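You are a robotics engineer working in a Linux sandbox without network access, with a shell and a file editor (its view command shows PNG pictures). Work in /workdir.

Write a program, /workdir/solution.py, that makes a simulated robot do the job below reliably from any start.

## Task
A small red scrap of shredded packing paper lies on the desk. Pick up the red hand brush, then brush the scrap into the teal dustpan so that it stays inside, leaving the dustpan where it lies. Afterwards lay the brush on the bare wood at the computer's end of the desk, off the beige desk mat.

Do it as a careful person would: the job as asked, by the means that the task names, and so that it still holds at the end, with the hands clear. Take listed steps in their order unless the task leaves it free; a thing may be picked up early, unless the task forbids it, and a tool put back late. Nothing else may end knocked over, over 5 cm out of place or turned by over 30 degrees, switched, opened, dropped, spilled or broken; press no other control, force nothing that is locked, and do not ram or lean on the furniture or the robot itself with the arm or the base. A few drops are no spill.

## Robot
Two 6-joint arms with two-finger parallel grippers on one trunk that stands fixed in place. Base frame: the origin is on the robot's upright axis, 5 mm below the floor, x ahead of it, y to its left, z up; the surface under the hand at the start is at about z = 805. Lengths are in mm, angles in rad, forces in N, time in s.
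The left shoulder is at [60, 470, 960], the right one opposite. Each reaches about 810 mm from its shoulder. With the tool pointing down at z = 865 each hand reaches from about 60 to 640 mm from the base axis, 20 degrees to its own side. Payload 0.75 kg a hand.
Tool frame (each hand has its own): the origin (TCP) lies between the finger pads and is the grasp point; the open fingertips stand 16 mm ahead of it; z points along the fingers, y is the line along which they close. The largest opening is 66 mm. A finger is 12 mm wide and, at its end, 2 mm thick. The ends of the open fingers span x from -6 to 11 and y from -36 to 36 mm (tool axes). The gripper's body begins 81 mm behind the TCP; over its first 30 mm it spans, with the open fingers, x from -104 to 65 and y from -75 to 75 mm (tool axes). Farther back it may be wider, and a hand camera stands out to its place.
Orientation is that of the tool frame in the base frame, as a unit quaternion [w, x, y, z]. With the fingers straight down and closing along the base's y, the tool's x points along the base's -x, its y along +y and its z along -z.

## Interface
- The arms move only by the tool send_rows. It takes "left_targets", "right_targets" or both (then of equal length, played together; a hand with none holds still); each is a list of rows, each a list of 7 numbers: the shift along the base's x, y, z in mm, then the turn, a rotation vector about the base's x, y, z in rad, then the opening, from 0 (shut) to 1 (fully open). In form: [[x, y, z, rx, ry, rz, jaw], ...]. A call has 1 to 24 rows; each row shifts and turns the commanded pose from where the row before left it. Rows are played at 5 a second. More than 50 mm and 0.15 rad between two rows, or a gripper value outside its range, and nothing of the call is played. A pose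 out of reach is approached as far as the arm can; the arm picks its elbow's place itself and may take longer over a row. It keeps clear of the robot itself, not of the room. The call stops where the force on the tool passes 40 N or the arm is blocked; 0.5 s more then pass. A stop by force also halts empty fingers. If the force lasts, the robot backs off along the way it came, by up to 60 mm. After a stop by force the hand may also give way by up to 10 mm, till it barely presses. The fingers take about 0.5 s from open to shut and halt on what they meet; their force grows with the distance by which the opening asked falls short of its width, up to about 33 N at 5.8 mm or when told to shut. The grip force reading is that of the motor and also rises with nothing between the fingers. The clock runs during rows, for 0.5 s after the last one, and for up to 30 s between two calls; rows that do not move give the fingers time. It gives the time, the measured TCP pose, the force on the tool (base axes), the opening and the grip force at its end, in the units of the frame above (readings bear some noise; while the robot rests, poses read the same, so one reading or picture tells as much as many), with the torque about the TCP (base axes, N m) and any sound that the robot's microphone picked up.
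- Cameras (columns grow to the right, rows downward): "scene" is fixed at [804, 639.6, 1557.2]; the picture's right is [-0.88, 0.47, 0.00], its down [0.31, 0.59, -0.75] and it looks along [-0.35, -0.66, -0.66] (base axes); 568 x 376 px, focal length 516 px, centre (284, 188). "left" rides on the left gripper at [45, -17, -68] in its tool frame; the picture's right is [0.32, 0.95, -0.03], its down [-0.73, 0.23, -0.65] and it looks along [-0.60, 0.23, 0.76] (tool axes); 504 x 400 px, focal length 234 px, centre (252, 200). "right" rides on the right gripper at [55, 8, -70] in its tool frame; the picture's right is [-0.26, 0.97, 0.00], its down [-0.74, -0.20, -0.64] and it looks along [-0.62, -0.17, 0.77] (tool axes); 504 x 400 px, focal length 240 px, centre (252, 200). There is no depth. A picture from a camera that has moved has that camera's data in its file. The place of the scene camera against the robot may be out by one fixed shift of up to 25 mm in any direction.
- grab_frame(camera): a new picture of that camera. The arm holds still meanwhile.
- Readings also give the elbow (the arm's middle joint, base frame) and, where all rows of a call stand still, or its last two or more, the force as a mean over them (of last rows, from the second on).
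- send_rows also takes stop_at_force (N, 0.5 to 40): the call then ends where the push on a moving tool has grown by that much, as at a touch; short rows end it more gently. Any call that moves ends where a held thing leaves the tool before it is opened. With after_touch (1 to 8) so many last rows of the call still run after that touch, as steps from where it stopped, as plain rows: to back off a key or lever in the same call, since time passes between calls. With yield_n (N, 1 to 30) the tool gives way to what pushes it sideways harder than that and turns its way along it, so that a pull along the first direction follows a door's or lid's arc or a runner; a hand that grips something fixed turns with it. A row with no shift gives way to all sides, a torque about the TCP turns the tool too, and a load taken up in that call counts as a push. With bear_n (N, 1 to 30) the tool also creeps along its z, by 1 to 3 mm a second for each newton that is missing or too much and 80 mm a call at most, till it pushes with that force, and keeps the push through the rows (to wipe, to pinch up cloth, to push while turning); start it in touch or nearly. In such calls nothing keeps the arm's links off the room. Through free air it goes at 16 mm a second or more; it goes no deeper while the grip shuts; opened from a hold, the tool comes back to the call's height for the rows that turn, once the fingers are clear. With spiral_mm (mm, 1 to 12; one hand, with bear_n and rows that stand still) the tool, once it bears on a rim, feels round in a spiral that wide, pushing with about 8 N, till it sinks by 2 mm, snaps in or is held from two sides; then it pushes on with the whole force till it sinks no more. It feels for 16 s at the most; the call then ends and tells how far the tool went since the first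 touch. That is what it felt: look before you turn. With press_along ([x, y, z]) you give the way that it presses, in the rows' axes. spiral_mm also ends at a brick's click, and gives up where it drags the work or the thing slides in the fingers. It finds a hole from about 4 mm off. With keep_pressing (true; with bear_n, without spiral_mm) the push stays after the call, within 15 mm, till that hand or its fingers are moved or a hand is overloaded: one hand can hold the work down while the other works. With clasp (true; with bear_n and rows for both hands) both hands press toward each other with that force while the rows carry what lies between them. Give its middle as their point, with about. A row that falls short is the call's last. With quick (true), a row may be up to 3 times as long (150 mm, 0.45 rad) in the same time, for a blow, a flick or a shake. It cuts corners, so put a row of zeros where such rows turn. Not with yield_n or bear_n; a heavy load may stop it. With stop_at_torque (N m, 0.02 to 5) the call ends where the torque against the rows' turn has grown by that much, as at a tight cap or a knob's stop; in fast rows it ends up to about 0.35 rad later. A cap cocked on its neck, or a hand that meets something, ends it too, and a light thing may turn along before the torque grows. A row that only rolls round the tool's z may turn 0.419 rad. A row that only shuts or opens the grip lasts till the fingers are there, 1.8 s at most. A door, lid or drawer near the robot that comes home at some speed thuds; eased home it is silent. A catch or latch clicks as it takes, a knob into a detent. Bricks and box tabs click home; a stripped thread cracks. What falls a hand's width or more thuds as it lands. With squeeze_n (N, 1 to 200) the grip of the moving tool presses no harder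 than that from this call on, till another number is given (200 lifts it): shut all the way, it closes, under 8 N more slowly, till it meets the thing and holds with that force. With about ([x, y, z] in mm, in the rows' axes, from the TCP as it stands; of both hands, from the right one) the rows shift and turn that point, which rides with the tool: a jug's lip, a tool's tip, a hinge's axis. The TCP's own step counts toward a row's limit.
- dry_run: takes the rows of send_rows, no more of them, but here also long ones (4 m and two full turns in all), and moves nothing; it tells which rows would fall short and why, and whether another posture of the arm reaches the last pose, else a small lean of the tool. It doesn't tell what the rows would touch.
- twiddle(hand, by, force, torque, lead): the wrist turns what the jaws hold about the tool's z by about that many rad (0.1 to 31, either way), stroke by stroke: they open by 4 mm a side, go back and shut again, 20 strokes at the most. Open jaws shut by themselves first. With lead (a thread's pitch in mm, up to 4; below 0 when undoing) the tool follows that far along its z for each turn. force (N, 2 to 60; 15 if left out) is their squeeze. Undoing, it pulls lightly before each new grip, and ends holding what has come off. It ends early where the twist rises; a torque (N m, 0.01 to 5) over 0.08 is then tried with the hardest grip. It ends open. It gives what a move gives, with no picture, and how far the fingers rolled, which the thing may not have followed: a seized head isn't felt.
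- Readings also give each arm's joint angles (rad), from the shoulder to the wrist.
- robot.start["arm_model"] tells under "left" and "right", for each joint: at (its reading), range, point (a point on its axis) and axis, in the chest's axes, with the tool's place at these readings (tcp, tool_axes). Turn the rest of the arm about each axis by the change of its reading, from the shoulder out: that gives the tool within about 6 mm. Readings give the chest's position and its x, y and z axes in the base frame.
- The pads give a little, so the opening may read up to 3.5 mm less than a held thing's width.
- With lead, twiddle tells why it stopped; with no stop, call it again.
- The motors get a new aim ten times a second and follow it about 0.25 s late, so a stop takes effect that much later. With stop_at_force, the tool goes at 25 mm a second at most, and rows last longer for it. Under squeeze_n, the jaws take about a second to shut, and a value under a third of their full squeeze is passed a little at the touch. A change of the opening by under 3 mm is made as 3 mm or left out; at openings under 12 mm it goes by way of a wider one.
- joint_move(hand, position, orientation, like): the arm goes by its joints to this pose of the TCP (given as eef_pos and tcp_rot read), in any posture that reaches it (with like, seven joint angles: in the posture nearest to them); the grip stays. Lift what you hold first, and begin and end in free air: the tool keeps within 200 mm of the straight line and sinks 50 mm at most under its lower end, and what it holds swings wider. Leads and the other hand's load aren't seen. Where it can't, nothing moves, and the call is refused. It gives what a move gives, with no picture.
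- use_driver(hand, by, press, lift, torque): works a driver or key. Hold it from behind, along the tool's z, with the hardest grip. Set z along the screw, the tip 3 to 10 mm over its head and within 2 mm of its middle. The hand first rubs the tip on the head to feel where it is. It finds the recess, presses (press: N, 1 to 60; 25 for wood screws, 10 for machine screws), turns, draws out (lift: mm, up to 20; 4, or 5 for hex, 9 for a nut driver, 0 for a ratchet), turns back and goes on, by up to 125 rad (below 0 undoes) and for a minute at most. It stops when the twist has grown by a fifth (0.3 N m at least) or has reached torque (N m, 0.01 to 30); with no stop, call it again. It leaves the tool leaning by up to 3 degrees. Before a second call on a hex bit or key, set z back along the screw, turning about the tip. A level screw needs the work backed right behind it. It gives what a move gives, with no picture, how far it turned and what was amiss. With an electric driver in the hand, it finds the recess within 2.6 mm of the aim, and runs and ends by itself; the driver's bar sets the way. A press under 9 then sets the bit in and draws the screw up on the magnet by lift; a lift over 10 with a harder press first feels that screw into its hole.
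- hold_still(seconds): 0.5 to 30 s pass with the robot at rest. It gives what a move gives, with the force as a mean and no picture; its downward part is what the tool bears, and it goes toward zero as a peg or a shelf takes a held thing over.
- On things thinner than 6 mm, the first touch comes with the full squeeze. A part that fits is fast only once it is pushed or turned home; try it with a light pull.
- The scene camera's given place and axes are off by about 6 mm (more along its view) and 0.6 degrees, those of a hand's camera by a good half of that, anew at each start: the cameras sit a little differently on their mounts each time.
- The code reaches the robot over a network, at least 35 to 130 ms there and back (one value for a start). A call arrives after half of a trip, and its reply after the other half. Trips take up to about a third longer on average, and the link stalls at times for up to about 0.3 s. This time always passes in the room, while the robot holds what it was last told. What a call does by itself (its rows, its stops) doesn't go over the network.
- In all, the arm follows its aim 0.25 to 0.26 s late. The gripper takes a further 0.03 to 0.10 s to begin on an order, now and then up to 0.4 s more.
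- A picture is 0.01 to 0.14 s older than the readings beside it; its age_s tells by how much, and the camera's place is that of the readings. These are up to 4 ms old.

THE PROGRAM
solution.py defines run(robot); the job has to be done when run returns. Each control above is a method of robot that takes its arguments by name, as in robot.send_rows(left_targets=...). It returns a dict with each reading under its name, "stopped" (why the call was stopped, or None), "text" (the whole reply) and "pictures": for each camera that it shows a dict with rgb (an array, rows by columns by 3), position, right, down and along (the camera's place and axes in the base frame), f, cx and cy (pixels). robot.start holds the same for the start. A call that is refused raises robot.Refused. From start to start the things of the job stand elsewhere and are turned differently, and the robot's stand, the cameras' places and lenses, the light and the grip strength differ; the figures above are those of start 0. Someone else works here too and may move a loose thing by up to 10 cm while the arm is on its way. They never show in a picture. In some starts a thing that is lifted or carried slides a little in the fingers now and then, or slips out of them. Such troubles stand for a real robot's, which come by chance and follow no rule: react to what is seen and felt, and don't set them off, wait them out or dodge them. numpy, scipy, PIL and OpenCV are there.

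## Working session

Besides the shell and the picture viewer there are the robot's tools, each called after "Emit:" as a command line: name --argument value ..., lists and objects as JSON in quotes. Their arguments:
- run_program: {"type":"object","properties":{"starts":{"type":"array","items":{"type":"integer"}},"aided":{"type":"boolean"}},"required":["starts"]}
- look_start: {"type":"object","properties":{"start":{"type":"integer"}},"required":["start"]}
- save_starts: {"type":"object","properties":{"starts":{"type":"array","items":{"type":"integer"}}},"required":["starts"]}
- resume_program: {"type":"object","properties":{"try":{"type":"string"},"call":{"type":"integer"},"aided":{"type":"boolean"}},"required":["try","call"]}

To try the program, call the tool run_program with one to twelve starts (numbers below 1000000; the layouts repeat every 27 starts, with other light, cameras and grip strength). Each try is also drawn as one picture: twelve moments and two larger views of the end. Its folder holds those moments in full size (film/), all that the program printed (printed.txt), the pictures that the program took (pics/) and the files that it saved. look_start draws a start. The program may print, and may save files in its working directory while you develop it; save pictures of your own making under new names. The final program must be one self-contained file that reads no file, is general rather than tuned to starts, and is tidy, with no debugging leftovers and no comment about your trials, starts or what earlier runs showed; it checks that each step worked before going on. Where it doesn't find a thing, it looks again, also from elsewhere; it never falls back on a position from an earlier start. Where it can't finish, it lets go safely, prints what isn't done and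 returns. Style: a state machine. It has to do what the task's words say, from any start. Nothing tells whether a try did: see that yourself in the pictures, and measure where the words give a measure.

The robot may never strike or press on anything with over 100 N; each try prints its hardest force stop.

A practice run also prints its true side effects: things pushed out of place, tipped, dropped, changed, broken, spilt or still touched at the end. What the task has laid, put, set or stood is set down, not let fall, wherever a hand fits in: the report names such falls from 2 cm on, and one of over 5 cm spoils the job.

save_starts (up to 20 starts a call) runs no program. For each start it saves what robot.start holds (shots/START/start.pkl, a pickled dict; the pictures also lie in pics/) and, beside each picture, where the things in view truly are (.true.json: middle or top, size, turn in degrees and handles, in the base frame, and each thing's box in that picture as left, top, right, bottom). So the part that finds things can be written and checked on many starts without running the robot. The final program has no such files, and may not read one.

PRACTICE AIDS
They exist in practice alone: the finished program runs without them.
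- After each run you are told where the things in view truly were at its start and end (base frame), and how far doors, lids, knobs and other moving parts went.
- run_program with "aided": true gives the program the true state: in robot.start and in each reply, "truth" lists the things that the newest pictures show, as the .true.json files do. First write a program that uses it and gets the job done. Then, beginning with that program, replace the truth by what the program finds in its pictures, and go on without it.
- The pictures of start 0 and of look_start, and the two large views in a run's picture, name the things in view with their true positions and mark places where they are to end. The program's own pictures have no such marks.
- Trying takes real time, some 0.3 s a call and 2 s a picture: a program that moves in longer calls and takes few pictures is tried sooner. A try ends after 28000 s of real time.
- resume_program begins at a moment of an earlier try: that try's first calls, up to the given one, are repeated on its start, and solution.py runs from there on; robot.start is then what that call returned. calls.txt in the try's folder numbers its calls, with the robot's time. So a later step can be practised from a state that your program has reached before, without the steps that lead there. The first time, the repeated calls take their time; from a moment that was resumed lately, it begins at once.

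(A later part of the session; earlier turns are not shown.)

```bash
cd /workdir; cat src/00_head.py src/40_plan.py
```

```text
"""Brush a scrap of paper into a dustpan, then lay the brush on the bare wood.

The left hand works the brush and the right hand carries the camera that watches it.
Held by the end of its handle, the brush hinges between the finger pads, so its front
bristles stay on the desk under their own weight. Every picture of the dustpan and the
brush also refines the calibration of the arms and cameras. Lengths are in mm; angles
are in rad, except for those of the brush and of the plans, which are in degrees.
"""
import heapq
import itertools
from dataclasses import dataclass

import cv2
import numpy as np
from scipy import ndimage
from scipy.spatial.transform import Rotation


class Trouble(Exception):
    """A step did not work."""


# ---------------------------------------------------------------- geometry

DOWN = np.diag([-1.0, 1.0, -1.0])


def frame(rotation, position):
    out = np.tile(np.eye(4), (*np.shape(rotation)[:-2], 1, 1))
    out[..., :3, :3], out[..., :3, 3] = rotation, position
    return out


def nudge(step):
    """The frame of a shift and a rotation vector."""
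    return frame(cv2.Rodrigues(np.array(step[3:], float))[0], step[:3])


def turn_of(rotation):
    return Rotation.from_matrix(rotation).as_rotvec()


def difference(goal, start):
    """The shift and turn, in base axes, that lead from one frame to another."""
    return np.r_[goal[:3, 3] - start[:3, 3], turn_of(goal[:3, :3] @ start[:3, :3].T)]


def advance(start, step):
    return frame(nudge(step)[:3, :3] @ start[:3, :3], start[:3, 3] + step[:3])


def raised(pose, height):
    return frame(pose[:3, :3], pose[:3, 3] + [0, 0, height])


def apply(pose, points):
    return np.asarray(points) @ np.swapaxes(pose[..., :3, :3], -1, -2) + (pose[:3, 3] if pose.ndim == 2 else pose[:, None, :3, 3])


def spin(degrees, axis, toward):
    """Rotations that turn one axis toward another."""
    out = np.tile(np.eye(3), (*np.shape(degrees), 1, 1))
    cosine, sine = np.cos(np.radians(degrees)), np.sin(np.radians(degrees))
    out[..., axis, axis] = out[..., toward, toward] = cosine
    out[..., toward, axis], out[..., axis, toward] = sine, -sine
    return out


def attitude(heading, pitch=0.0, lean=0.0):
    """Rotations by a heading, then a lean about that heading, then a nose-down pitch."""
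    return spin(heading, 0, 1) @ spin(lean, 1, 2) @ spin(pitch, 2, 0)


def direction(degrees):
    return np.stack([np.cos(np.radians(degrees)), np.sin(np.radians(degrees))], -1)


def bearing(vector):
    return np.degrees(np.arctan2(vector[1], vector[0]))


def wrap(degrees):
    return (degrees + 180) % 360 - 180


def length(vectors):
    return np.linalg.norm(vectors, axis=-1)



# ---------------------------------------------------------------- plans

# A stance of the held brush is (x, y, heading, pitch, lean), with x and y those of its tip.
# A style of stroke is (bearing from the heading, pitch and lean, each at its start and at its end;
# how far the scrap is to lie ahead of the tip; run-up; follow-through; risk). The scrap is
# pushed by the side of the bristles, pushed by their front, or drawn along under them.
STYLES = np.array(
    [(side * first, side * last, low, high, -side * lean, -side * (33 - lean / 2), ahead - 0.35 * max(88 - first, 0),
      22 if high == low else 17, 0.9 * high - 16, risk + pitch_risk + max(88 - first, 0) * high / 80 + (lean - 22) / 12)
     for side in (1, -1)
     for first, last, risk in ((66, 66, 0.8), (77, 77, 0), (88, 88, 0), (100, 100, 0), (112, 112, 0.5), (112, 88, 0.3),
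                               (124, 100, 1.0))
     for low, high, ahead, pitch_risk in ((4, 4, -27, 0), (6.5, 6.5, -20, 0.1), (10, 10, -16, 0.4), (14, 14, -13, 1.0),
                                          (17, 17, -11, 2.5), (4, 9, -22, 0.5), (4, 14, -19, 1.0))
     for lean in ((22, 32) if side < 0 and low < 5 else (22,))
     if first > 80 or high == low and (first > 70 or high < 5)]
    + [(angle, angle, pitch, pitch, 0, 0, 0, 16, -6, risk + pitch_risk)
       for angle, risk in ((-22, 1.6), (-15, 0.8), (-8, 0.6), (0, 0.5), (8, 0.6), (15, 0.8), (22, 1.6))
       for pitch, pitch_risk in ((12, 0), (18, 0.5))]
    + [(angle, angle, pitch, pitch, 0, 0, -12, 30, 0, pitch / 24 + abs(angle - 180) / 25)
       for angle in (155, 167, 180, 193, 205) for pitch in (22, 30)])

BRISTLES = np.array([(x, y, 0) for x in (0, -8, -16, -24, -33, -43, -54, -66, -79, -93, -107, -121, -135, -150)
                     for y in (-13, 13)] + [(0, -4, 0), (0, 4, 0)], float)
STOCK = np.array([(x, side * y, z) for x, y, z in ((2, 13, 45), (2, 13, 60), (-20, 16, 45), (-45, 17, 45), (-75, 17, 45))
                  for side in (-1, 1)], float)
SPINE = np.array([(x, 0, z) for x in range(0, -280, -15) for z in (15, 50)], float)
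GRIPPER = np.array([(x, side * y, z) for x, y, z in ((65, 55, -81), (-104, 75, -111)) for side in (-1, 1)], float)
FINGERS = np.array([(x, side * y, z) for x, y, z in ((2, 34, 16), (0, 50, -30), (72, 32, -57)) for side in (-1, 1)], float)
BULK = np.array([(0, 0, -20, 45), (0, 0, -110, 85), (-115, 0, -115, 60), (0, 0, -200, 60)], float)   # balls round a hand
TILTS = np.arange(-10, 71, 10.0)

# The places, in the dustpan's frame, from one to another of which the scrap is swept.
STATIONS = np.array([(depth, side * across) for depth in (-75, -48, -32, -22, -15, 38, 60, 84, 98, 115, 180, 255, 300, 380)
                     for across in (8, 24, 45, 66, 84, 100, 146, 160, 178) for side in (-1, 1)], float)


def hazard(room):
    """What little room costs, counted in strokes."""
    return 4 * np.exp(-np.maximum(room, -8) / 4) + np.maximum(-8 - room, 0)


def between(start, end, step):
    """Points from one to another, at most a step apart in each coordinate."""
    return np.linspace(start, end, int(np.max(np.abs(np.subtract(end, start)) / step)) + 2)


def course_of(start, end, count):
    """The stances of strokes. The pitch changes late, when the scrap is over the lip."""
    shares = np.linspace(np.zeros_like(start), 1, count)
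    return start + (end - start) * shares ** [1, 1, 1, 1.5, 1]


def best_stance(places, angles, cost):
    place, angle = np.unravel_index(cost.argmin(), cost.shape)
    return np.r_[places[place, 0], angles[angle]]


def aimed(rotation, mount, spot, height, column=0.0, row=-0.35):
    """Tool poses at a height over a spot that put it at a place in the picture, given in focal lengths."""
    sight = np.stack(np.broadcast_arrays(column, row, 1.0), -1) @ mount[:3, :3].T
    lens, ray = rotation @ mount[:3, 3], (rotation @ sight[..., None])[..., 0]
    return frame(rotation, spot + ray * ((height + lens[..., 2]) / np.minimum(ray[..., 2], -0.1))[..., None] - lens)


def pushed_lie(lie, heading, sideways, distance):
    """The scrap's bearing after a push. It turns to lie along the bristles, unless their side clamps it end on."""
    push = heading + 90 * sideways
    off = wrap(2 * (lie - push)) / 2
    turned = 2 * np.degrees(np.arctan(np.clip(np.tan(np.radians(off / 2)) * np.exp(distance / 17), -1, 1)))
    return push + np.where(sideways & (np.abs(off) < 35), off, turned)


@dataclass
class Stroke:
    """One stroke, or many in arrays."""

    scrap: np.ndarray
    target: np.ndarray
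    start: np.ndarray
    end: np.ndarray
    slant: float    # of its way from the heading
    lie: float      # the bearing in which it leaves the scrap
    risk: float
    lead_in = ()    # of a stroke round the corner: the stance in which it begins
    legs = ()       # and all the stances that follow

    def __getitem__(self, index):
        return Stroke(*(field[index] for field in vars(self).values()))


class Planner:
    """Finds strokes that lead the scrap into the dustpan, and ways for the brush between them."""

    FREE_MAT = 105      # farther onto the mat stands the mouse
    DEPTH = 115         # to which the scrap is swept into the dustpan

    def __init__(self, world):
        self.world = world
        self.failures = []
        self.rounds = 0     # strokes made round the corner
        self.at_least = np.zeros(len(STATIONS))     # the cost from each station on, by earlier searches

    def placed(self, place, angles, points):
        """Points of the brush at stances, with their heights over the desk."""
        tip = np.concatenate([place, self.world.floor(place)[..., None]], -1)
        return tip[..., None, :] + points @ np.swapaxes(attitude(*np.moveaxis(angles, -1, 0)), -1, -2)

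    def hand_risks(self, place, angles):
        """The risk to the hand at stances, for each tilt that it can take about the hinge."""
        world = self.world
        tcp = self.placed(place, angles, world["grip"][None])
        axes = attitude(angles[..., :1], -TILTS, angles[..., 2:]) @ DOWN
        corners = tcp[..., None, :] + GRIPPER @ np.swapaxes(axes, -1, -2)
        low = corners[..., :2, :]
        under = (low[..., 2] - 17, world.plate_room(low) - 35, pan_room(world.in_pan(low), low[..., 2]) - 20,
                 np.maximum(world.mat.room(low) + self.FREE_MAT, low[..., 2] - 50))
        rooms = (*world.arms["left"].rooms(tcp + [0, 0, world.desk], axes[..., 2]), np.min(under, (0, -1)),
                 np.max([world.mat.room(tcp) + self.FREE_MAT - 30, 210 - world.front.room(tcp), tcp[..., 2] - 80], 0),
                 world.plate_room(tcp) - 40, world.back.room(corners).min(-1) - world.OVERHANG)
        return sum(map(hazard, rooms)) + ((TILTS - 20) / 80) ** 2

    def hand(self, stance):
        """The pose of the left tool that gives the brush a stance."""
        risks = self.hand_risks(stance[:2], stance[2:])
        tilt = np.average(TILTS, weights=np.exp((risks.min() - risks) / 0.05))
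        rotation = attitude(*stance[2:]) @ attitude(0, -stance[3] - tilt) @ DOWN
        return raised(frame(rotation, self.placed(stance[:2], stance[2:], self.world["grip"][None])[0]), self.world.desk)

    def risk(self, place, angles, slant=0.0):
        """The risk of stances: to strike something, to leave the desk or to be out of reach.

        Bristles that move at a slant to the brush trail, and so ride a little way up the
        dustpan's walls. If they also move backward, they only do so where the walls are low.
        """
        world = self.world
        body = self.placed(place, angles, np.vstack([BRISTLES, STOCK]))
        depth, across = np.moveaxis(world.in_pan(place), -1, 0)
        # The bristles bend only sideways, so end on they would catch the lip and shove the dustpan.
        lip = np.maximum(np.maximum(np.abs(depth) - 12, np.abs(across) - 130),
                         np.abs(wrap(angles[..., 0] - world["pan"][2])) - 44)
        bristle, local = np.arange(body.shape[-2]) < len(BRISTLES), world.in_pan(body)
        slant = np.abs(slant)[..., None]
        ride = (bristle & (80 < slant) & (slant < 130)) * np.clip(33 - 0.25 * local[..., 0], 9, 15)
        ride *= (slant < 95) | (local[..., 0] < 80)
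        give = 12 * np.sin(np.radians(angles[..., :1])) ** 2 * bristle
        rooms = (pan_room(local, body[..., 2] + 3 + ride).min(-1) - 4, (world.box_room(body) + give).min(-1), lip,
                 world.front.room(place) - 14, world.end.room(place) - 14, world.plate_room(body).min(-1) - 6,
                 np.maximum(world.mat.room(body) + self.FREE_MAT, 2 * (body[..., 2] - 40)).min(-1))
        return sum(map(hazard, rooms)) + self.hand_risks(place, angles).min(-1)

    def heel_room(self, places, angles):
        """How high the rear bristles stay over the dustpan's ramp."""
        bristles = self.placed(places, angles, BRISTLES[10:28:2] * [1, 0, 0])
        return (bristles[..., 2] - pan_floor(self.world.in_pan(bristles))).min(-1)

    def scrap_costs(self, start, ends):
        """What straight ways for the scrap cost, the brush aside."""
        world = self.world
        points, distance = np.linspace(start, ends, 60)[2:], length(ends - start)
        local = world.in_pan(points)
        rooms = (pan_room(local, 0) - 14, world.front.room(points) - 22, world.end.room(points) - 22,
                 world.mat.room(points) - 15, world.box_room(points) - 4, world.box_room(points, yielding=True) - 18)
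        slant = wrap(bearing((ends - start).T) - world["pan"][2])
        entry = crosses_lip(local[0], local[-1]) * ((slant / 60) ** 2 + 3 * world.faces_away * (local[-1, :, 0] > 70))
        cost = 1 + distance / 400 + sum(map(hazard, rooms)).max(0) + entry
        through_wall = (np.diff(pan_floor(local) > 0, axis=0) & (local[1:, :, 0] > 12)).any(0)
        return np.where((distance > 10) & (distance < 300) & ~through_wall, cost, np.inf)

    def candidates(self, scrap, targets):
        """Strokes of all styles to the targets, with their risk of losing the scrap, and the numbers of their targets."""
        course = bearing((targets - scrap.place).T)
        headings = wrap(course[:, None] - STYLES[:, 0])
        number, style = np.nonzero((headings > -115) & (headings < 30))
        first, last, low, high, lean, last_lean, ahead, run_up, through, risk = STYLES[style].T
        heading, way, target = headings[number, style], direction(course[number]), targets[number]
        distance = length(target - scrap.place)
        lie = pushed_lie(bearing(scrap.half), heading, lean != 0, distance)
        lead = np.where(pan_floor(self.world.in_pan(target)) > 0, -3, 12 * np.abs((direction(lie) * way).sum(1)))
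        start, end = (np.c_[scrap.place + way * progress[:, None] - ahead[:, None] * direction(turned), turned, *tilts]
                      for progress, turned, *tilts in ((-run_up - scrap.extent(way), heading, low, lean),
                                                       (distance + through - lead, heading + first - last, high, last_lean)))
        cramped = np.maximum(4 - self.world.box_room(self.placed(start[:, :2], start[:, 2:], STOCK)).min(1), 0) * (heading < -50)
        start[:, :2] += cramped[:, None] * direction(heading - 90)
        drift = np.tan(np.radians(np.maximum(np.abs(wrap(2 * first)) / 2 - 15, 0) * (lean == 0))) * distance
        end_on = (lean == 0) & (scrap.extent(direction(heading + 90)) < 8)
        risk = risk * (0.6 + distance / 250) + (drift / 8) ** 2 + (cramped / 6) ** 2 + 1.5 * end_on
        risk += self.distrust(scrap, start, first)
        return Stroke(np.broadcast_to(scrap.place, target.shape), target, start, end, first, lie, risk), number

    def distrust(self, scrap, start, slant):
        """The added risk of strokes that are like one which has left the scrap hereabouts."""
        return sum(1.5 * np.exp(-length((start - failure.start)[..., 2:] / [20, 10, 20]) - np.abs(failure.slant - slant) / 40)
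                   for place, failure in self.failures if length(place - scrap.place) < 30)

    def lies_badly(self, lie, heading):
        """Whether a scrap that lies so would jam at the lip: before a brush that goes heel first, it has to lead with one end."""
        inward = wrap(heading - self.world["pan"][2])
        angle = np.sign(inward) * (lie - self.world["pan"][2] - 90) % 180
< truncated lines 290-403 >
....round_corner(scrap)
                total = cost + 1.5 + stroke.risk
                heapq.heappush(queue, (total, next(count), total, length(nodes - stroke.target).argmin(), 0, chain + [stroke]))
            outlook = np.where(settled[:, 0] < np.inf, np.inf, ways[node] + to_go)
            useful = np.flatnonzero(outlook < outlook.min() + 7)
            for k, badly, stroke in self.strokes(scrap, nodes[useful]) if len(useful) else ():
                total = cost + ways[node, useful[k]] + stroke.risk
                heapq.heappush(queue, (total + at_least[useful[k]], next(count), total, useful[k], badly, chain + [stroke]))
        raise Trouble("no stroke leads into the dustpan")

    def straightening(self, start):
        """Upright stances before a stroke in which bent front bristles spring straight: on the heel, or to and fro."""
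        upright = np.r_[start[:4], 0]
        drawn_back = upright - np.r_[14 * direction(start[2]), 0, 0, 0]
        for stances in ([np.r_[start[:3], -1, 0]], [drawn_back, upright] * 3, [upright]):
            if self.risk(stances[0][:2], stances[0][2:]) < self.risk(start[:2], start[2:]) + 1.5 and \
                    self.heel_room(stances[0][:2], stances[0][2:]) > -4:
                return stances
        return []

    def legs(self, stroke, shift):
        """The stances of a stroke whose start is shifted, in legs that are short along the lip and where the bristles climb it."""
        if stroke.lead_in:
            return stroke.legs
        start = stroke.start + shift
        stances = course_of(start, stroke.end, len(between(start, stroke.end, 2)))
        local = self.world.in_pan(stances[:, :2] - stroke.end[:2] + stroke.target)
        halts = [(local[5:, 0] < depth).sum() for depth in (9, 20, 33, 50) if crosses_lip(local[0], local[-1]) and depth < local[-1, 0] - 8]
        return [start[None]] + [leg[::-8][::-1] for leg in np.split(stances[5:], halts) if len(leg)]

    def withdrawal(self, stroke):
        """The stances after a stroke that free the scrap and then draw the tip back to let the camera see it."""
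        end = stroke.end
        back, heelward = (np.r_[direction(way), 0, 0, 0] for way in (bearing(stroke.start - end), end[2] + 180))
        farthest = max(self.world.in_pan(end)[0] - 68, 8) if self.trapped(end, end + 90 * back) else 60
        options = []
        for distance, retreat, steeper, share in itertools.product(np.minimum((22, 32, 45, 60), farthest), (0, 50 * bool(end[4])),
                                                                   (0, 6, 14), (-1.25, 0, 1)):
            free = np.r_[end[:3], end[3] + steeper, share * end[4]] + distance * back
            stances = np.vstack([np.linspace(end, free, 3)[1], np.linspace(free, free + retreat * heelward, 4)])
            risks = self.risk(stances[:, :2], stances[:, 2:]) + 3 * self.hooks(stances[:, :2], stances[:, 2:])
            covered = max(80 - distance - retreat - steeper * (abs(stroke.slant) > 140), 0) / 15
            options.append((risks.mean() + risks[-1] + 0.4 * share + steeper / 50 + 12 / distance + covered, stances[[1, -1]]))
        return min(options, key=lambda option: option[0])[1]

    def hooks(self, place, angles):
        """Whether the bristles may hook behind the top of the ramp. Sideways they slide over it, if low or leaning toward the lip."""
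        heading, pitch, lean = np.moveaxis(angles, -1, 0)
        depth, across = np.moveaxis(self.world.in_pan(place), -1, 0)
        inward = wrap(heading - self.world["pan"][2])
        slides = np.where(np.abs(inward) < 100, (pitch <= 6) | (-lean * np.sin(np.radians(inward)) > 19), depth < 36)
        return (depth > 0) & (depth < 65) & (np.abs(across) < 122) & ~slides | (self.heel_room(place, angles) < 1)

    def drag_risk(self, place, angles, scrap):
        """The risk of stances on the way from one stroke to the next."""
        world = self.world
        bristles = self.placed(place, angles, BRISTLES)
        scrap_room = np.maximum(length(bristles[..., :2] - scrap.place) - 16, 3 * (bristles[..., 2] - 12)).min(-1)
        return (3 * self.risk(place, angles) + hazard(scrap_room / 2) + 10 * self.hooks(place, angles) + np.abs(angles[..., 1]) / 200
                + np.maximum(5 - world.mat.room(place), 0) / 20 + np.maximum(80 - world.front.room(place), 0) / 100)

    def trapped(self, start, goal):
        """Whether the brush has to leave a dustpan that faces away, in which its tip would hook behind the ramp."""
        depth, across = self.world.in_pan(np.array([start, goal])).T
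        inside = (depth > 36) & (depth < 200) & (np.abs(across) < 122)
        return inside[0] and not inside[1] and self.world.faces_away

    def over_wall(self, scrap):
        """Stances that draw the brush backward over the dustpan's side wall, so steeply that a light pull lifts its tip."""
        def stances(depth, heading):
            brink = self.world.from_pan([depth, -85])
            return np.array([[*brink - way * direction(heading), heading, pitch, 0] for way, pitch in ((0, 50), (98, 50), (104, 14))])

        def cost(choice):
            way = np.linspace(*stances(*choice)[:2], 8)
            return (self.hand_risks(way[0, :2], way[0, 2:]).min() + hazard(length(way[:, :2] - scrap.place).min() - 30)
                    + choice[0] / 50 + choice[1] / 30)

        return stances(*min(itertools.product((70, 100, 130), range(-85, -34, 5)), key=cost))

    def steadying(self, scrap, stances):
        """The pose of the right tool in which its fingertips stand on the dustpan's floor while the brush moves, after its risk."""
        world, arm, radii = self.world, self.world.arms["right"], BULK[:, 3]
        spots = world.from_pan(list(itertools.product((85, 115, 145, 165), range(-70, 71, 20))))
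        turns, tilts = np.meshgrid((-30, 0, 30), np.arange(0, 31, 6.0))
        rotations = attitude(bearing(spots.mean(0) - arm.shoulder[:2]) + turns.ravel(), -tilts.ravel()) @ DOWN
        tools = np.array([frame(axes, np.r_[spot, 5] - 16 * axes[:, 2]) for spot in spots for axes in rotations])
        parts, bulk = apply(tools, FINGERS), apply(tools, BULK[:, :3])
        brush = self.placed(stances[:, :2], stances[:, 2:], SPINE).reshape(-1, 3)
        left = apply(np.array([raised(self.hand(stance), -world.desk) for stance in stances]), BULK[:, :3])
        rooms = (np.min(arm.rooms(tools[:, :3, 3] + [0, 0, world.desk], tools[:, :3, 2]), 0) - 10,
                 length(parts[:, :2, :2] - scrap.place).min(1) - 25, pan_room(world.in_pan(parts), parts[..., 2]).min(1) - 12,
                 length(parts[:, :, None] - brush).min((1, 2)) - 35, (world.back.room(bulk) - world.OVERHANG - radii).min(1),
                 (world.end.room(bulk) + 60 - radii).min(1),
                 (length(bulk[:, None, :, None] - left[:, None]) - radii - radii[:, None]).min((1, 2, 3)))
        risks = sum(hazard(room) + hazard(room / 4) / 20 for room in rooms)
        return risks.min(), raised(tools[risks.argmin()], world.desk)

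    def transfer(self, start, goal, scrap):
        """Stances that drag the brush from one to another, round the scrap and the dustpan's walls."""
        world = self.world
        corners = np.array([start[:2], goal[:2], world.from_pan([0, 0])]) - goal[:2]
        xs, ys = (goal[k] + 10 * np.arange(corners[:, k].min() // 10 - 8, corners[:, k].max() // 10 + 10) for k in (0, 1))
        headings = np.arange(goal[2] % 10 - 120, 30, 10)
        places = np.stack(np.meshgrid(xs, ys, indexing="ij"), -1)
        outward = 28 * np.sign(np.sin(np.radians(world["pan"][2] - start[2])))
        layers = [(max(start[3], 4), start[4]), goal[3:], (5, 0), (14, 0), (26, 0), (14, outward), (26, outward)]
        angles = np.array([[(heading, *layer) for layer in layers] for heading in headings])
        cost = np.stack([self.drag_risk(places[:, :, None], fan, scrap) for fan in angles], 2)
        node, last = ((*(np.abs(ticks - value).argmin() for ticks, value in zip((xs, ys, headings), stance)), layer)
                      for layer, stance in enumerate((start, goal)))
        steps = 0.25 * length((np.stack(np.indices((3, 3, 3)), -1) - 1) * [1, 1, 1.5])
        switch = 0.8
        to_go = np.full(cost.shape, np.inf)
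        to_go[last] = 0
        for _ in range(300):
            stepped = ndimage.grey_erosion(to_go, structure=-steps[..., None], mode="nearest")
            better = cost + np.minimum(stepped, to_go.min(-1, keepdims=True) + switch)
            if not (better < np.minimum(to_go, to_go[node])).any():
                break
            to_go = np.minimum(to_go, better)
        padded, path = np.pad(to_go, 1, constant_values=np.inf)[..., 1:], [start]
        while node != last:
            if len(path) > 300:
                raise Trouble("there is no way for the brush")
            x, y, heading, layer = node
            around = padded[x:x + 3, y:y + 3, heading:heading + 3, layer] + steps
            if around.min() < to_go[x, y, heading].min() + switch:
                node = (*np.add(node[:3], np.unravel_index(around.argmin(), around.shape)) - 1, layer)
            else:
                node = (x, y, heading, to_go[x, y, heading].argmin())
            path.append(np.r_[places[node[:2]], angles[node[2:]]])
        return [*ndimage.uniform_filter1d(np.array(path), 3, axis=0, mode="nearest")[1:-1], goal]

    def aside(self, stance, suspects, lens):
        """A stance on open wood in which the brush is well out of the lines from a camera to some places."""
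        world = self.world
        ticks = np.arange(-240, 241, 20.0)
        places = stance[:2] + np.stack(np.meshgrid(ticks, ticks), -1).reshape(-1, 1, 2)
        angles = np.array([(heading, 0, 0) for heading in np.arange(-100, 21, 10.0)])
        spine = self.placed(places, angles, SPINE[:22:4])[..., None, :2]
        sight = np.linspace(suspects, (suspects + lens[:2]) / 2, 4).reshape(-1, 2)
        rooms = (length(spine - sight).min((-2, -1)) - 40, world.front.room(places) - 80, world.end.room(places) - 80,
                 world.box_room(places) - 80, world.mat.room(places) - 30, pan_room(world.in_pan(places), 0) - 30)
        cost = (3 * self.risk(places, angles) + sum(hazard(room / 3) for room in rooms)
                + length(places - stance[:2]) / 300 + np.abs(angles[:, 0] + 80) / 40)
        return best_stance(places, angles, cost)

    def resting_place(self):
        """The stance on the bare wood in which the brush is best clear of everything."""
        world = self.world
        ticks = np.arange(-330, 331, 10.0)
        places = world.from_pan([105, 0]) + np.stack(np.meshgrid(ticks, ticks), -1).reshape(-1, 1, 2)
        angles = np.array([(heading, 0, 0) for heading in np.arange(-105, 21, 3.0)])
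        body = self.placed(places, angles, np.linspace([0, 0, 0], [-278, 0, 0], 12))
        local = world.in_pan(body)
        ramp = length(local - np.clip(local, [0, -122], [200, 122]))
        rooms = (np.minimum(pan_room(local, 0), ramp) - 24, world.mat.room(body) - 40, world.front.room(body) - 35,
                 world.end.room(body) - 45, world.back.room(body) - 40, world.box_room(body) - 35)
        cost = sum(hazard(room.min(-1) / 2) for room in rooms) + self.hand_risks(places, angles).min(-1)
        return best_stance(places, angles, cost)

    def view_costs(self, tools, spot, mount, stance, left_tools, shunned):
        """What it costs to look at a spot from poses of the right tool.

        The left tool will pass through the given poses and leave the brush in that stance.
        The camera keeps away from the shunned places.
        """
        world, arm, radii = self.world, self.world.arms["right"], BULK[:, 3]
        cameras, bulk, now = tools @ mount, apply(tools, BULK[:, :3]), apply(world.tool("right", arm.aim), BULK[:, :3])
        lenses = cameras[:, :3, 3]
        brush = self.placed(stance[:2], stance[2:], SPINE) + [0, 0, world.desk]
        left = apply(np.array(left_tools), BULK[:, :3])

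        def gap(points, balls):
            return (length(points[..., None, :] - balls) - radii).min(-1)

        wanted = np.vstack([spot, apply(world.pose("pan"), SHAPES["pan"][0][1]), brush[1:20:2]])
        points = apply(np.linalg.inv(cameras), wanted)
        x, y = np.moveaxis(points[..., :2] / np.maximum(points[..., 2:], 10), -1, 0)
        rays = points @ mount[:3, :3].T
        by_fingers = mount[:3, 3] + rays * (9 - mount[0, 3]) / np.minimum(rays[..., :1], -1)
        margin = np.min([0.95 - np.abs(x), 0.75 - np.abs(y),
                         np.maximum(by_fingers[..., 2] - 25, 2 * (24 - np.abs(by_fingers[..., 1]))) / 150], 0)
        rise = np.arange(8, 200, 8.0)
        sight = spot + rise[:, None] * ((lenses - spot) / (lenses - spot)[:, 2:])[:, None]
        free = np.min([pan_room(world.in_pan(sight), rise).min(1), gap(sight, left[-1]).min(1),
                       length(sight[:, :12, None] - brush).min((1, 2)) - 20], 0)
        on_the_way = (gap(np.linspace(now, bulk, 5), left[0]) - radii).min(2)
        rooms = (np.min(arm.rooms(tools[:, :3, 3], tools[:, :3, 2]), 0) - 12,
                 (world.end.room(bulk) + 45 - radii).min(1), (world.back.room(bulk) - world.OVERHANG - radii).min(1),
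                 (bulk[..., 2] - radii).min(1) - world.desk - 125, bulk[:, -1, 0] - arm.shoulder[0] - 40,
                 on_the_way[1:].min(0) - np.minimum(on_the_way[0] - 10, 20),
                 np.min([gap(bulk, balls) - radii for balls in left], (0, 2)) - 20)
        cost = 5 * sum(map(hazard, rooms)) + hazard(np.maximum(free / 2, -2)) + hazard(np.maximum(60 * margin[:, 0], -4))
        cost += 2 * (length(lenses - spot) ** 2 / (lenses - spot)[:, 2] / 400) ** 2 + 3 * (margin[:, 1:] < 0).mean(1)
        way = length(bulk - now).max(1)
        return cost + 0.3 * (way > 1) + way / 400 + sum(4 * np.exp(-length(lenses - place) / 60) for place in shunned)

    def viewpoints(self, place, mount, *around):
        """Poses of the right tool from which its camera sees a place, the best first."""
        spot, chance = np.r_[place, self.world.desk], np.random.default_rng(0)
        low, high = np.array([(-120, 110), (-50, 50), (-45, 45), (190, 300), (-0.55, 0.55), (-0.6, 0.2)]).T

        def rated(settings):
            tools = aimed(attitude(*settings.T[:3]) @ DOWN, mount, spot, *settings.T[3:])
            return tools, self.view_costs(tools, spot, mount, *around)

        settings = chance.uniform(low, high, (2500, 6))
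        settings = settings[rated(settings)[1].argsort()[:20]]
        for spread in (0.12, 0.06, 0.03):
            variants = np.clip(settings + spread * (high - low) * chance.normal(size=(25, 20, 6)), low, high)
            variants[0] = settings
            settings = variants[rated(variants.reshape(-1, 6))[1].reshape(25, 20).argmin(0), range(20)]
        tools = np.concatenate([[self.world.tool("right", self.world.arms["right"].aim)], rated(settings)[0]])
        return tools[self.view_costs(tools, spot, mount, *around).argsort()]
```

```bash
cd /workdir; sed -n 198,318p src/40_plan.py
```

```text
        """Whether a scrap that lies so would jam at the lip: before a brush that goes heel first, it has to lead with one end."""
        inward = wrap(heading - self.world["pan"][2])
        angle = np.sign(inward) * (lie - self.world["pan"][2] - 90) % 180
        return (np.abs(inward) > 90) & ((angle < 14) | (angle > 128))

    def ramp_risk(self, scrap, strokes):
        """What the dustpan's ramp adds to the risk of strokes.

        Its lip is a small step, over which the scrap is rolled by a low brush that lies nearly
        along it. End on, the bristles would catch the lip or the top of the ramp. Behind that top
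        the scrap drops out of the reach of a brush that goes heel first, and has to be drawn on.
        """
        axis, before = self.world["pan"][2], self.world.in_pan(scrap.place)
        heading, pitch, lean = strokes.start[:, 2:].T
        lie = pushed_lie(bearing(scrap.half), heading, lean != 0, max(-before[0] - scrap.extent(direction(axis)), 0))
        skew = np.maximum(np.abs(wrap(heading - axis)) - 90, 0)
        at_lip = (0.4 * np.maximum(pitch - 4, 0) + pitch * skew / 70 + np.maximum(skew - 25, 0) ** 2 / 60
                  + 3 * self.lies_badly(lie, heading))
        after = self.world.in_pan(strokes.target)
        inside, drawn = pan_floor(after) > 0, np.abs(strokes.slant) > 140
        end_on = (lean == 0) * inside * np.where(drawn & (skew > 40) & (before[0] > 15), 1.5 * (before[0] < 45), 2.5 + 6 * drawn)
        dropped = (lean != 0) * inside * (skew > 15) * (before[0] < 80) * (after[:, 0] > 70)
        return np.where(crosses_lip(before, after), at_lip + 2 * end_on + dropped, 3 * (strokes.end[:, 3] > pitch) + end_on + 4 * dropped)

    def strokes(self, scrap, targets):
        """The best strokes to the targets. Gives the target's number, whether the scrap will lie badly, and the stroke."""
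        strokes, number = self.candidates(scrap, targets)
        heading, _, lean = strokes.start[:, 2:].T
        depth, across = self.world.in_pan(strokes.target).T
        outcome = 2 * number + (self.lies_badly(strokes.lie, heading) & (depth < 0) & (np.abs(across) < 110))
        places, angles = np.split(course_of(strokes.start, strokes.end, 14), [2], -1)
        strokes.risk += self.ramp_risk(scrap, strokes)
        order = np.lexsort((strokes.risk + self.risk(places[[0, 6, -1]], angles[[0, 6, -1]], strokes.slant).max(0), outcome))
        promising = order[np.arange(len(order)) - np.searchsorted(outcome[order], outcome[order]) < 8]
        strokes, outcome, places, angles = strokes[promising], outcome[promising], places[:, promising], angles[:, promising]
        on_heel = (self.heel_room(places, angles) < -4.5).mean(0)
        strokes.risk += self.risk(places, angles, strokes.slant).max(0) + 4 * on_heel
        for kind in np.unique(outcome):
            yield kind // 2, kind % 2, strokes[np.where(outcome == kind, strokes.risk, np.inf).argmin()]

    def behind_pan(self, places):
        """Whether places lie along the lip of a dustpan that faces away, or just short of its left corner."""
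        depth, across = np.moveaxis(self.world.in_pan(places), -1, 0)
        return self.world.faces_away & (depth > -42) & (depth < 4) & (across > -172) & (across < 70)

    def round_corner(self, scrap):
        """The stroke for a scrap behind the dustpan, where there is no room to set the brush down.

        The side of the bristles pushes the scrap past the corner. The tip runs on along the lip while the
        brush turns about the low end of the wall. It then swings over the lip about the outstretched hand,
        which lays the brush as nearly along the lip as can be, and sweeps on to the top of the ramp.
        """
        world = self.world

        def stance(depth, across, angle, pitch, lean):
            return np.r_[world.from_pan([depth, across]), wrap(world["pan"][2] + 90 + angle), pitch, lean]

        def pitch_at(across):
            return np.interp(across, [-121, -74], [4, 10])

        def reach(across, angle, lean):
            return self.hand_risks(*np.split(stance(-26, across, angle, pitch_at(across), lean), [2])).min()

        def strain(choice):
            return reach(last, *choice) / 2 + max(choice[0] - 20, 0) ** 2 / 50 + (choice[1] - 22) / 8

        def angle_at(across):
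            return np.interp(across, [-155, -121, -107, -89, -66, -42], [most, 76, 58, 42, 30, 18])

        rear, front = sorted(world.in_pan(scrap.place + [scrap.half, -scrap.half]), key=lambda end: end[1])
        first, last = min(rear[1] - 26, -160), np.interp(rear[1], [-125, -90, 100], [-45, -56, 134])
        most = min(range(76, 90, 3), key=lambda angle: reach(-145, angle, 22) - angle / 12)
        least, lean = min(itertools.product(range(18, 50), (22, 29)), key=strain)
        wanted = min(rear[0] - 4, front[0] + 4) - 4 - 15 * np.cos(np.radians(np.clip(angle_at(rear[1] - 15), least, 76)))
        limit = 11 - world.box_room(world.from_pan([0, rear[1]]), yielding=True)
        depths = np.maximum([min(wanted, -27), -28], limit)
        way = [stance(np.interp(across, rear[1] + [30, 90], depths), across, max(angle_at(across), least),
                      pitch_at(across), np.interp(across, [-89, -57], [22, lean]))
               for across in [first, -155, *between(-121, last - 16, 17)]]
        cramped = max(3 - world.box_room(self.placed(way[0][:2], way[0][2:], STOCK)).min(), 0)
        start = stance(-26, last, max(angle_at(last), least), 10, lean)
        over = stance(19, last + 12, least - 6, (7, 10, 5)[self.rounds % 3], lean)
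        end = stance(38, last + 26, max(least, 26), 11, 20)
        # A scrap that points inward turns crosswise as it is pushed, and must still clear the corner.
        swing = np.interp(front[0] - rear[0], [6, 12, 25], [0, 13, 0]) * np.clip((-122 - front[1]) / 10, 0, 1)
        short = [depth for depth, across in np.linspace(rear, front, 9) if across < -121]
        risk = (1 + strain((least, lean)) + self.distrust(scrap, start, -88) + hazard(wanted - limit + 6) + max(-36 - wanted, 0) / 10
                + hazard(-1 - swing - max(short, default=-50)) + hazard(world.mat.room(way[0]) - 97) * (cramped > 3))
        stroke = Stroke(scrap.place, world.from_pan([58, last + 7]), start, end, -88, end[2], risk)
        stroke.lead_in = [way[0] - np.r_[cramped * direction(way[0][2]), 0, 0, 0]]
        stroke.legs = [*np.array(way)[:, None], [*np.linspace(start, over, 4), end],
                       [stance(30, last + 23, max(least + 4, 28), 20, 8), stance(23, last + 20, 50, 30, 0)]]
        return stroke

    def route(self, scrap):
        """The cheapest chain of strokes that ends in the dustpan, with its cost."""
        nodes, (depth, across) = self.world.from_pan(STATIONS), STATIONS.T
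        goals = (depth > 80) & (depth <= self.DEPTH) & (np.abs(across) < 80)
        shallow = np.where(goals, (self.DEPTH - depth) / 40 + self.world.faces_away * (depth < 90) + (across / 60) ** 2, pan_floor(STATIONS) > 0)
        ways = np.array([self.scrap_costs(start, nodes) + shallow for start in [*nodes, scrap.place]])
        to_go = np.where(goals, 0, np.where(self.behind_pan(nodes), 4.5, np.inf))
        for _ in range(8):
            to_go = np.minimum(to_go, (ways[:-1] + 0.8 + to_go).min(1))
        at_least = np.maximum(to_go, self.at_least)
        settled, queue, count = np.full((len(nodes), 2), np.inf), [(0, 0, 0, -1, 0, [])], itertools.count(1)
        while queue:
            _, _, cost, node, badly, chain = heapq.heappop(queue)
            if chain:
                if goals[node]:
                    self.at_least = np.maximum(self.at_least, cost - settled[:, 0] - 1)
                    return cost, chain
                if settled[node, :badly + 1].min() < np.inf:
                    continue
                settled[node, badly] = cost
                scrap = Scrap(nodes[node], 12 * direction(chain[-1].lie))
            if self.behind_pan(scrap.place):
                stroke = self.round_corner(scrap)
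                total = cost + 1.5 + stroke.risk
                heapq.heappush(queue, (total, next(count), total, length(nodes - stroke.target).argmin(), 0, chain + [stroke]))
            outlook = np.where(settled[:, 0] < np.inf, np.inf, ways[node] + to_go)
            useful = np.flatnonzero(outlook < outlook.min() + 7)
```

```bash
cd /workdir; sed -n 1,290p src/50_job.py
```

```text
# ---------------------------------------------------------------- the job

@dataclass
class Grip:
    place: tuple    # of the TCP in the brush's frame
    tilt: float     # of the tool
    widths: tuple   # between which the opening lies when the grip holds


class Job:
    """The state machine. Each state is a method that returns the next one."""

    HEAD = Grip((-105, 0, 55), 10, (30, 40))
    HANDLE = Grip((-252, 0, 70), 25, (16, 26))
    ROUND = [(130, 0), (-70, 0), (-40, -170), (-40, 170), (150, -190), (150, 190), (330, -130), (330, 130)]

    def __init__(self, robot):
        self.robot = robot
        self.arms = {hand: Arm(robot, hand) for hand in ("left", "right")}
        self.left = self.arms["left"]
        self.world = World(self.arms)
        self.planner = Planner(self.world)
        self.views = [View(hand, robot.start["pictures"][hand], self.arms) for hand in self.arms]
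        self.mounts = {view.hand: view.mount for view in self.views}
        self.scrap = self.stroke = self.legs = self.planned_for = None
        self.recent = []    # the views since the brush last moved
        self.pan_places = []    # where the dustpan lay each time that it was steadied
        self.lifted = self.swept = self.laid = False
        self.strokes_left, self.troubles_left = 25, 8
        for view in self.views:
            self.world.learn(view)

    # -- moving

    def tool(self, hand):
        return self.world.tool(hand, self.arms[hand].aim)

    def joint_path(self, hand, poses, speed=35):
        """The joint angles, row by row, that lead a tool through poses, or None where they are out of reach.

        A wrist that rolls fast lags and leaves its way, so the hand with the brush takes more rows for that.
        """
        arm, offset = self.arms[hand], self.world[hand]
        pose, joints, path = self.tool(hand), arm.aim + offset, []
        for goal in poses:
            step = difference(goal, pose)
            rows = max(np.abs(step[:3]).max() / speed, np.abs(step[3:]).max() / 0.12)
            if arm.jaw < 1:
                rows = max(rows, np.abs(arm.inverse(arm.within_reach(goal), joints)[0] - joints).max() / (0.1 if speed <= 30 else 0.2))
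            for part in np.linspace(0, step, int(rows) + 2)[1:]:
                joints, miss = arm.inverse(arm.within_reach(advance(pose, part)), joints)
                if miss > 3:
                    return None
                path.append(joints - offset)
            pose = goal
        return path

    def move(self, hand, poses, speed=35):
        """Move a tool through poses. An open hand whose wrist would meet its stop turns the other way round."""
        arm, path = self.arms[hand], self.joint_path(hand, poses, speed)
        if not path and arm.jaw == 1:
            path = self.joint_path(hand, [frame(arm.home[:3, :3], (self.tool(hand) + poses[0])[:3, 3] / 2), *poses], speed)
        if not path:
            raise Trouble(f"a pose is out of the {hand} arm's reach")
        arm.follow(path)

    def settle(self, hand, pose, speed=20):
        """Bring a tool closely to a pose."""
        for _ in range(4):
            self.move(hand, [pose], speed)
            if length(difference(pose, self.world.tool(hand, self.arms[hand].joints))[:3]) < 3:
                break

    def lift_to(self, height):
        """Raise the left tool to at least a height over the desk."""
        tool = self.tool("left")
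        self.move("left", [raised(tool, max(self.world.desk + height - tool[2, 3], 0))], 20)

    def holds(self, grip):
        return grip.widths[0] < self.left.width < grip.widths[1]

    def grasp(self, grip):
        """Close the left hand on the standing brush, looking again on the way down."""
        def pose():
            return self.world.pose("brush") @ frame(attitude(0, -grip.tilt) @ DOWN, grip.place)

        for _ in range(4):
            expected = pose()
            self.move("left", [raised(expected, 70)])
            if "brush" not in self.look("left"):
                raise Trouble("the brush is not where it was")
            if length(difference(pose(), expected)[:3]) < 12:
                break
        self.laid = False
        self.settle("left", pose())
        self.left.set_jaw(0)
        if not self.holds(grip):
            raise Trouble("the fingers missed the brush")

    def release(self):
        if self.world.held:
            self.world.reset("brush", [*self.stance()[:3], 0])
            self.world.held = False
        for width in self.left.width + np.array([6, 12, 20, 60]):
            self.left.set_jaw(min(width / 66, 1))
        self.world.loosen("brush", [8, 8, 3, 1])
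        self.lift_to(135)

    def stance(self):
        pose = self.world.held_brush(self.left.aim) if self.world.held else self.world.pose("brush")
        heading, lean, pitch = Rotation.from_matrix(pose[:3, :3]).as_euler("ZXY", degrees=True)
        return np.r_[pose[:2, 3], heading, pitch, lean]

    def drag(self, stances, speed=35):
        legs = [between(start, end, [60, 60, 12, 12, 12])[1:] for start, end in zip([self.stance(), *stances], stances)]
        self.recent = []
        self.move("left", [self.planner.hand(stance) for stance in np.vstack(legs)], speed)
        if not self.holds(self.HANDLE):
            raise Trouble("the brush has slipped")

    def travel(self, goal, *further):
        """Drag the brush to a stance, and on through further ones, while the right hand keeps out of its way."""
        if self.planner.trapped(self.stance(), goal):
            self.leave_pan()
        path = [*self.planner.transfer(self.stance(), goal, self.scrap), *further]
        self.watch(self.scrap.place, path)
        self.drag(path)

    def steadied_drag(self, touch, legs, speed):
        """Drag the brush while the right fingertips stand on the dustpan's floor and keep it where it lies."""
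        self.pan_places.append(self.world.from_pan([110, 0]))
        back = np.clip(self.pan_places[0] - self.pan_places[-1], -4, 4)
        press = np.r_[back + 3 * direction(bearing(self.arms["right"].shoulder - touch[:3, 3])), -12, 0, 0, 0]
        try:
            self.move("right", [raised(touch, 170), raised(touch, 30)])
            self.settle("right", raised(touch, 12))
            self.move("right", [advance(touch, press)], 8)
            for leg in legs:
                self.drag(leg, speed)
        finally:
            self.world.loosen("pan", [4, 4, 1])
            self.move("right", [raised(touch, 200)])

    def leave_pan(self):
        """Draw the brush out over the side wall."""
        stances = self.planner.over_wall(self.scrap)
        self.travel(stances[0])
        self.steadied_drag(self.planner.steadying(self.scrap, stances)[1], [stances[1:]], 7)
        self.confirm("pan")

    def swing_on_heel(self):
        """Press the handle down, which lifts the tip, and swing the tip off whatever lies under it."""
        now = self.stance()
        heel = now[:2] - 150 * direction(now[2])
        swung = min((np.r_[heel + 150 * direction(now[2] + turn), now[2] + turn, 0, 0] for turn in (22, -22)),
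                    key=lambda stance: self.planner.risk(stance[:2], stance[2:]))
        self.drag([np.r_[now[:3], -2.5, 0], np.r_[swung[:3], -2.5, 0], np.r_[swung[:3], 5, 0]], 15)

    def stand_brush(self, stance):
        """Ease the brush down onto all its bristles, rub them straight and let go.

        A handle that has worked its way to the fingertips would drop unguided, so it is set down more firmly.
        """
        level = np.r_[stance[:3], np.interp(self.world["grip"][2], [68, 76], [1, -1]), 0]
        self.drag([np.r_[stance[:3], -1, 0], *[level - np.r_[12 * direction(stance[2]), 0, 0, 0], level] * 2], 8)
        self.settle("left", self.planner.hand(level), 6)
        self.release()

    # -- looking

    def look(self, hand):
        """Take a picture and learn from it. Gives the things that it shows."""
        view = View(hand, self.robot.grab_frame(camera=hand)["pictures"][hand], self.arms)
        self.world.learn(view)
        self.recent.append(view)
        self.views.append(view)
        del self.views[6:-10]
        return view.things

    def look_at(self, hand, place, heading, height=235):
        """Look at a place of the desk, as steeply as the arm's reach allows."""
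        rotations = attitude(heading, np.arange(10, -40, -2)) @ DOWN
        poses = aimed(rotations, self.mounts[hand], np.r_[place[:2], self.world.desk], height)
        reach = self.arms[hand].rooms(poses[:, :3, 3], poses[:, :3, 2])[0]
        self.move(hand, [poses[np.minimum(reach, 25).argmax()]])
        return self.look(hand)

    def locate(self, hand, thing):
        """Look over that hand's side of the desk until a thing has been found."""
        side = 1 if hand == "left" else -1
        for ahead, aside, heading in ((460, 130, 0), (420, 220, 10), (520, 170, 20), (400, 120, 30)):
            if thing not in self.world.known:
                self.look_at(hand, [ahead, side * aside], -side * heading, 270)
        if thing not in self.world.known:
            raise Trouble(f"the {thing} is not in sight")

    def watch(self, place, stances=(), shunned=()):
        """Bring the right camera to where it sees a place and is out of the way of the brush's next stances."""
        tools = [self.tool("left"), *map(self.planner.hand, stances)]
        stance = stances[-1] if len(stances) else self.stance()
        for pose in self.planner.viewpoints(place, self.mounts["right"], stance, tools, shunned):
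            if np.allclose(pose, self.tool("right")):
                return
            if self.joint_path("right", [pose]):
                self.move("right", [pose])
                return
        raise Trouble("the right arm reaches no viewpoint")

    def glance(self, place):
        """Look at a place from where no picture has been taken since the brush last moved."""
        self.watch(place, shunned=[self.world.camera(view)[:3, 3] for view in self.recent])
        self.look("right")

    def confirm(self, thing):
        """Make sure that a picture has shown a thing since the brush last moved."""
        spot = {"brush": [-60, 0, 0], "pan": [120, 0, 0]}[thing]
        for tries_left in reversed(range(5)):
            if any(thing in view.things for view in self.recent):
                return
            if tries_left:
                self.glance(apply(self.world.pose(thing), spot)[:2])
        raise Trouble(f"the {thing} is not where it should be")

    def signs(self, speck):
        """How many things speak for a speck being the scrap: its looks, its place and a second line of sight."""
        expected = self.scrap and length(between(*self.suspects()[:2], 10) - speck.place).min() < 45
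        twice = any(length(other.place - speck.place) < 12 and length(other.lens - speck.lens) > 40
                    for view in self.recent for other in view.specks)
        return sum(map(bool, (speck.plain, expected, twice)))

    def sighting(self):
        """The best sure sight of the scrap since the brush last moved, or None."""
        def merit(speck):
            return (2 * self.signs(speck) + 4 * speck.plain + 3 * speck.contrast - abs(length(speck.half) - 12) / 2
                    - length(speck.lens[:2] - speck.place) / 150)

        return max((speck for view in self.recent for speck in view.specks if self.signs(speck) > 1), key=merit, default=None)

    def spot_scrap(self, places):
        """Look at places until the scrap has surely been seen, and again at doubtful specks. Gives it, or None."""
        for place in places:
            if self.sighting():
                break
            self.glance(place)
            doubtful = [speck for speck in self.recent[-1].specks if self.signs(speck)]
            if doubtful and not self.sighting():
                self.glance(max(doubtful, key=lambda speck: speck.contrast).place)
        return self.sighting()

    def search_scrap(self):
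        """Look at all that looked like the scrap, and then all round the dustpan."""
        hints = [speck.place for view in self.recent for speck in view.specks if speck.plain][:2]
        scrap = self.spot_scrap(hints + [place for place in self.world.from_pan(self.ROUND) if self.world.wood_room(place) > -30])
        if not scrap:
            raise Trouble("the scrap is not in sight")
        return scrap

    def suspects(self):
        """Where the last stroke may have left the scrap."""
        origin = self.stroke.scrap if self.stroke else self.scrap.place
        return np.array([self.scrap.place, origin, (origin + self.scrap.place) / 2, self.scrap.place])

    def expect_scrap(self, stance):
        """Take it that the stroke has brought the scrap along as far as a stance."""
        self.scrap = Scrap(self.stroke.target + (stance - self.stroke.end)[:2], self.scrap.half)

    def left_behind(self):
        """Whether the scrap is seen well away from where the stroke should have brought it."""
        scrap = self.spot_scrap([self.stroke.scrap] if self.world.floor(self.stroke.target) else [])
        if scrap and length(scrap.place - self.scrap.place) > 35:
            self.scrap = scrap
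        return self.scrap is scrap

    def note(self, scrap):
        """Take in where the scrap lies. While there are strokes left, it has to lie well inside the dustpan."""
        depth, across = self.world.in_pan(scrap.place)
        least, widest = (56, 118) if not self.strokes_left else (68, 100) if self.swept else (76, 96)
        self.scrap, self.swept = scrap, least < depth < 205 and abs(across) < widest

    # -- states

    def survey(self):
        """Find the brush, the dustpan, the borders of the bare wood and the scrap."""
        world = self.world
        self.locate("left", "brush")
        self.look_at("left", apply(world.pose("brush"), [-140, 0, 0]), -20)
        self.locate("right", "pan")
        middle = world.from_pan([105, 0])
        self.look_at("right", middle + [-130, 60], 45)
```

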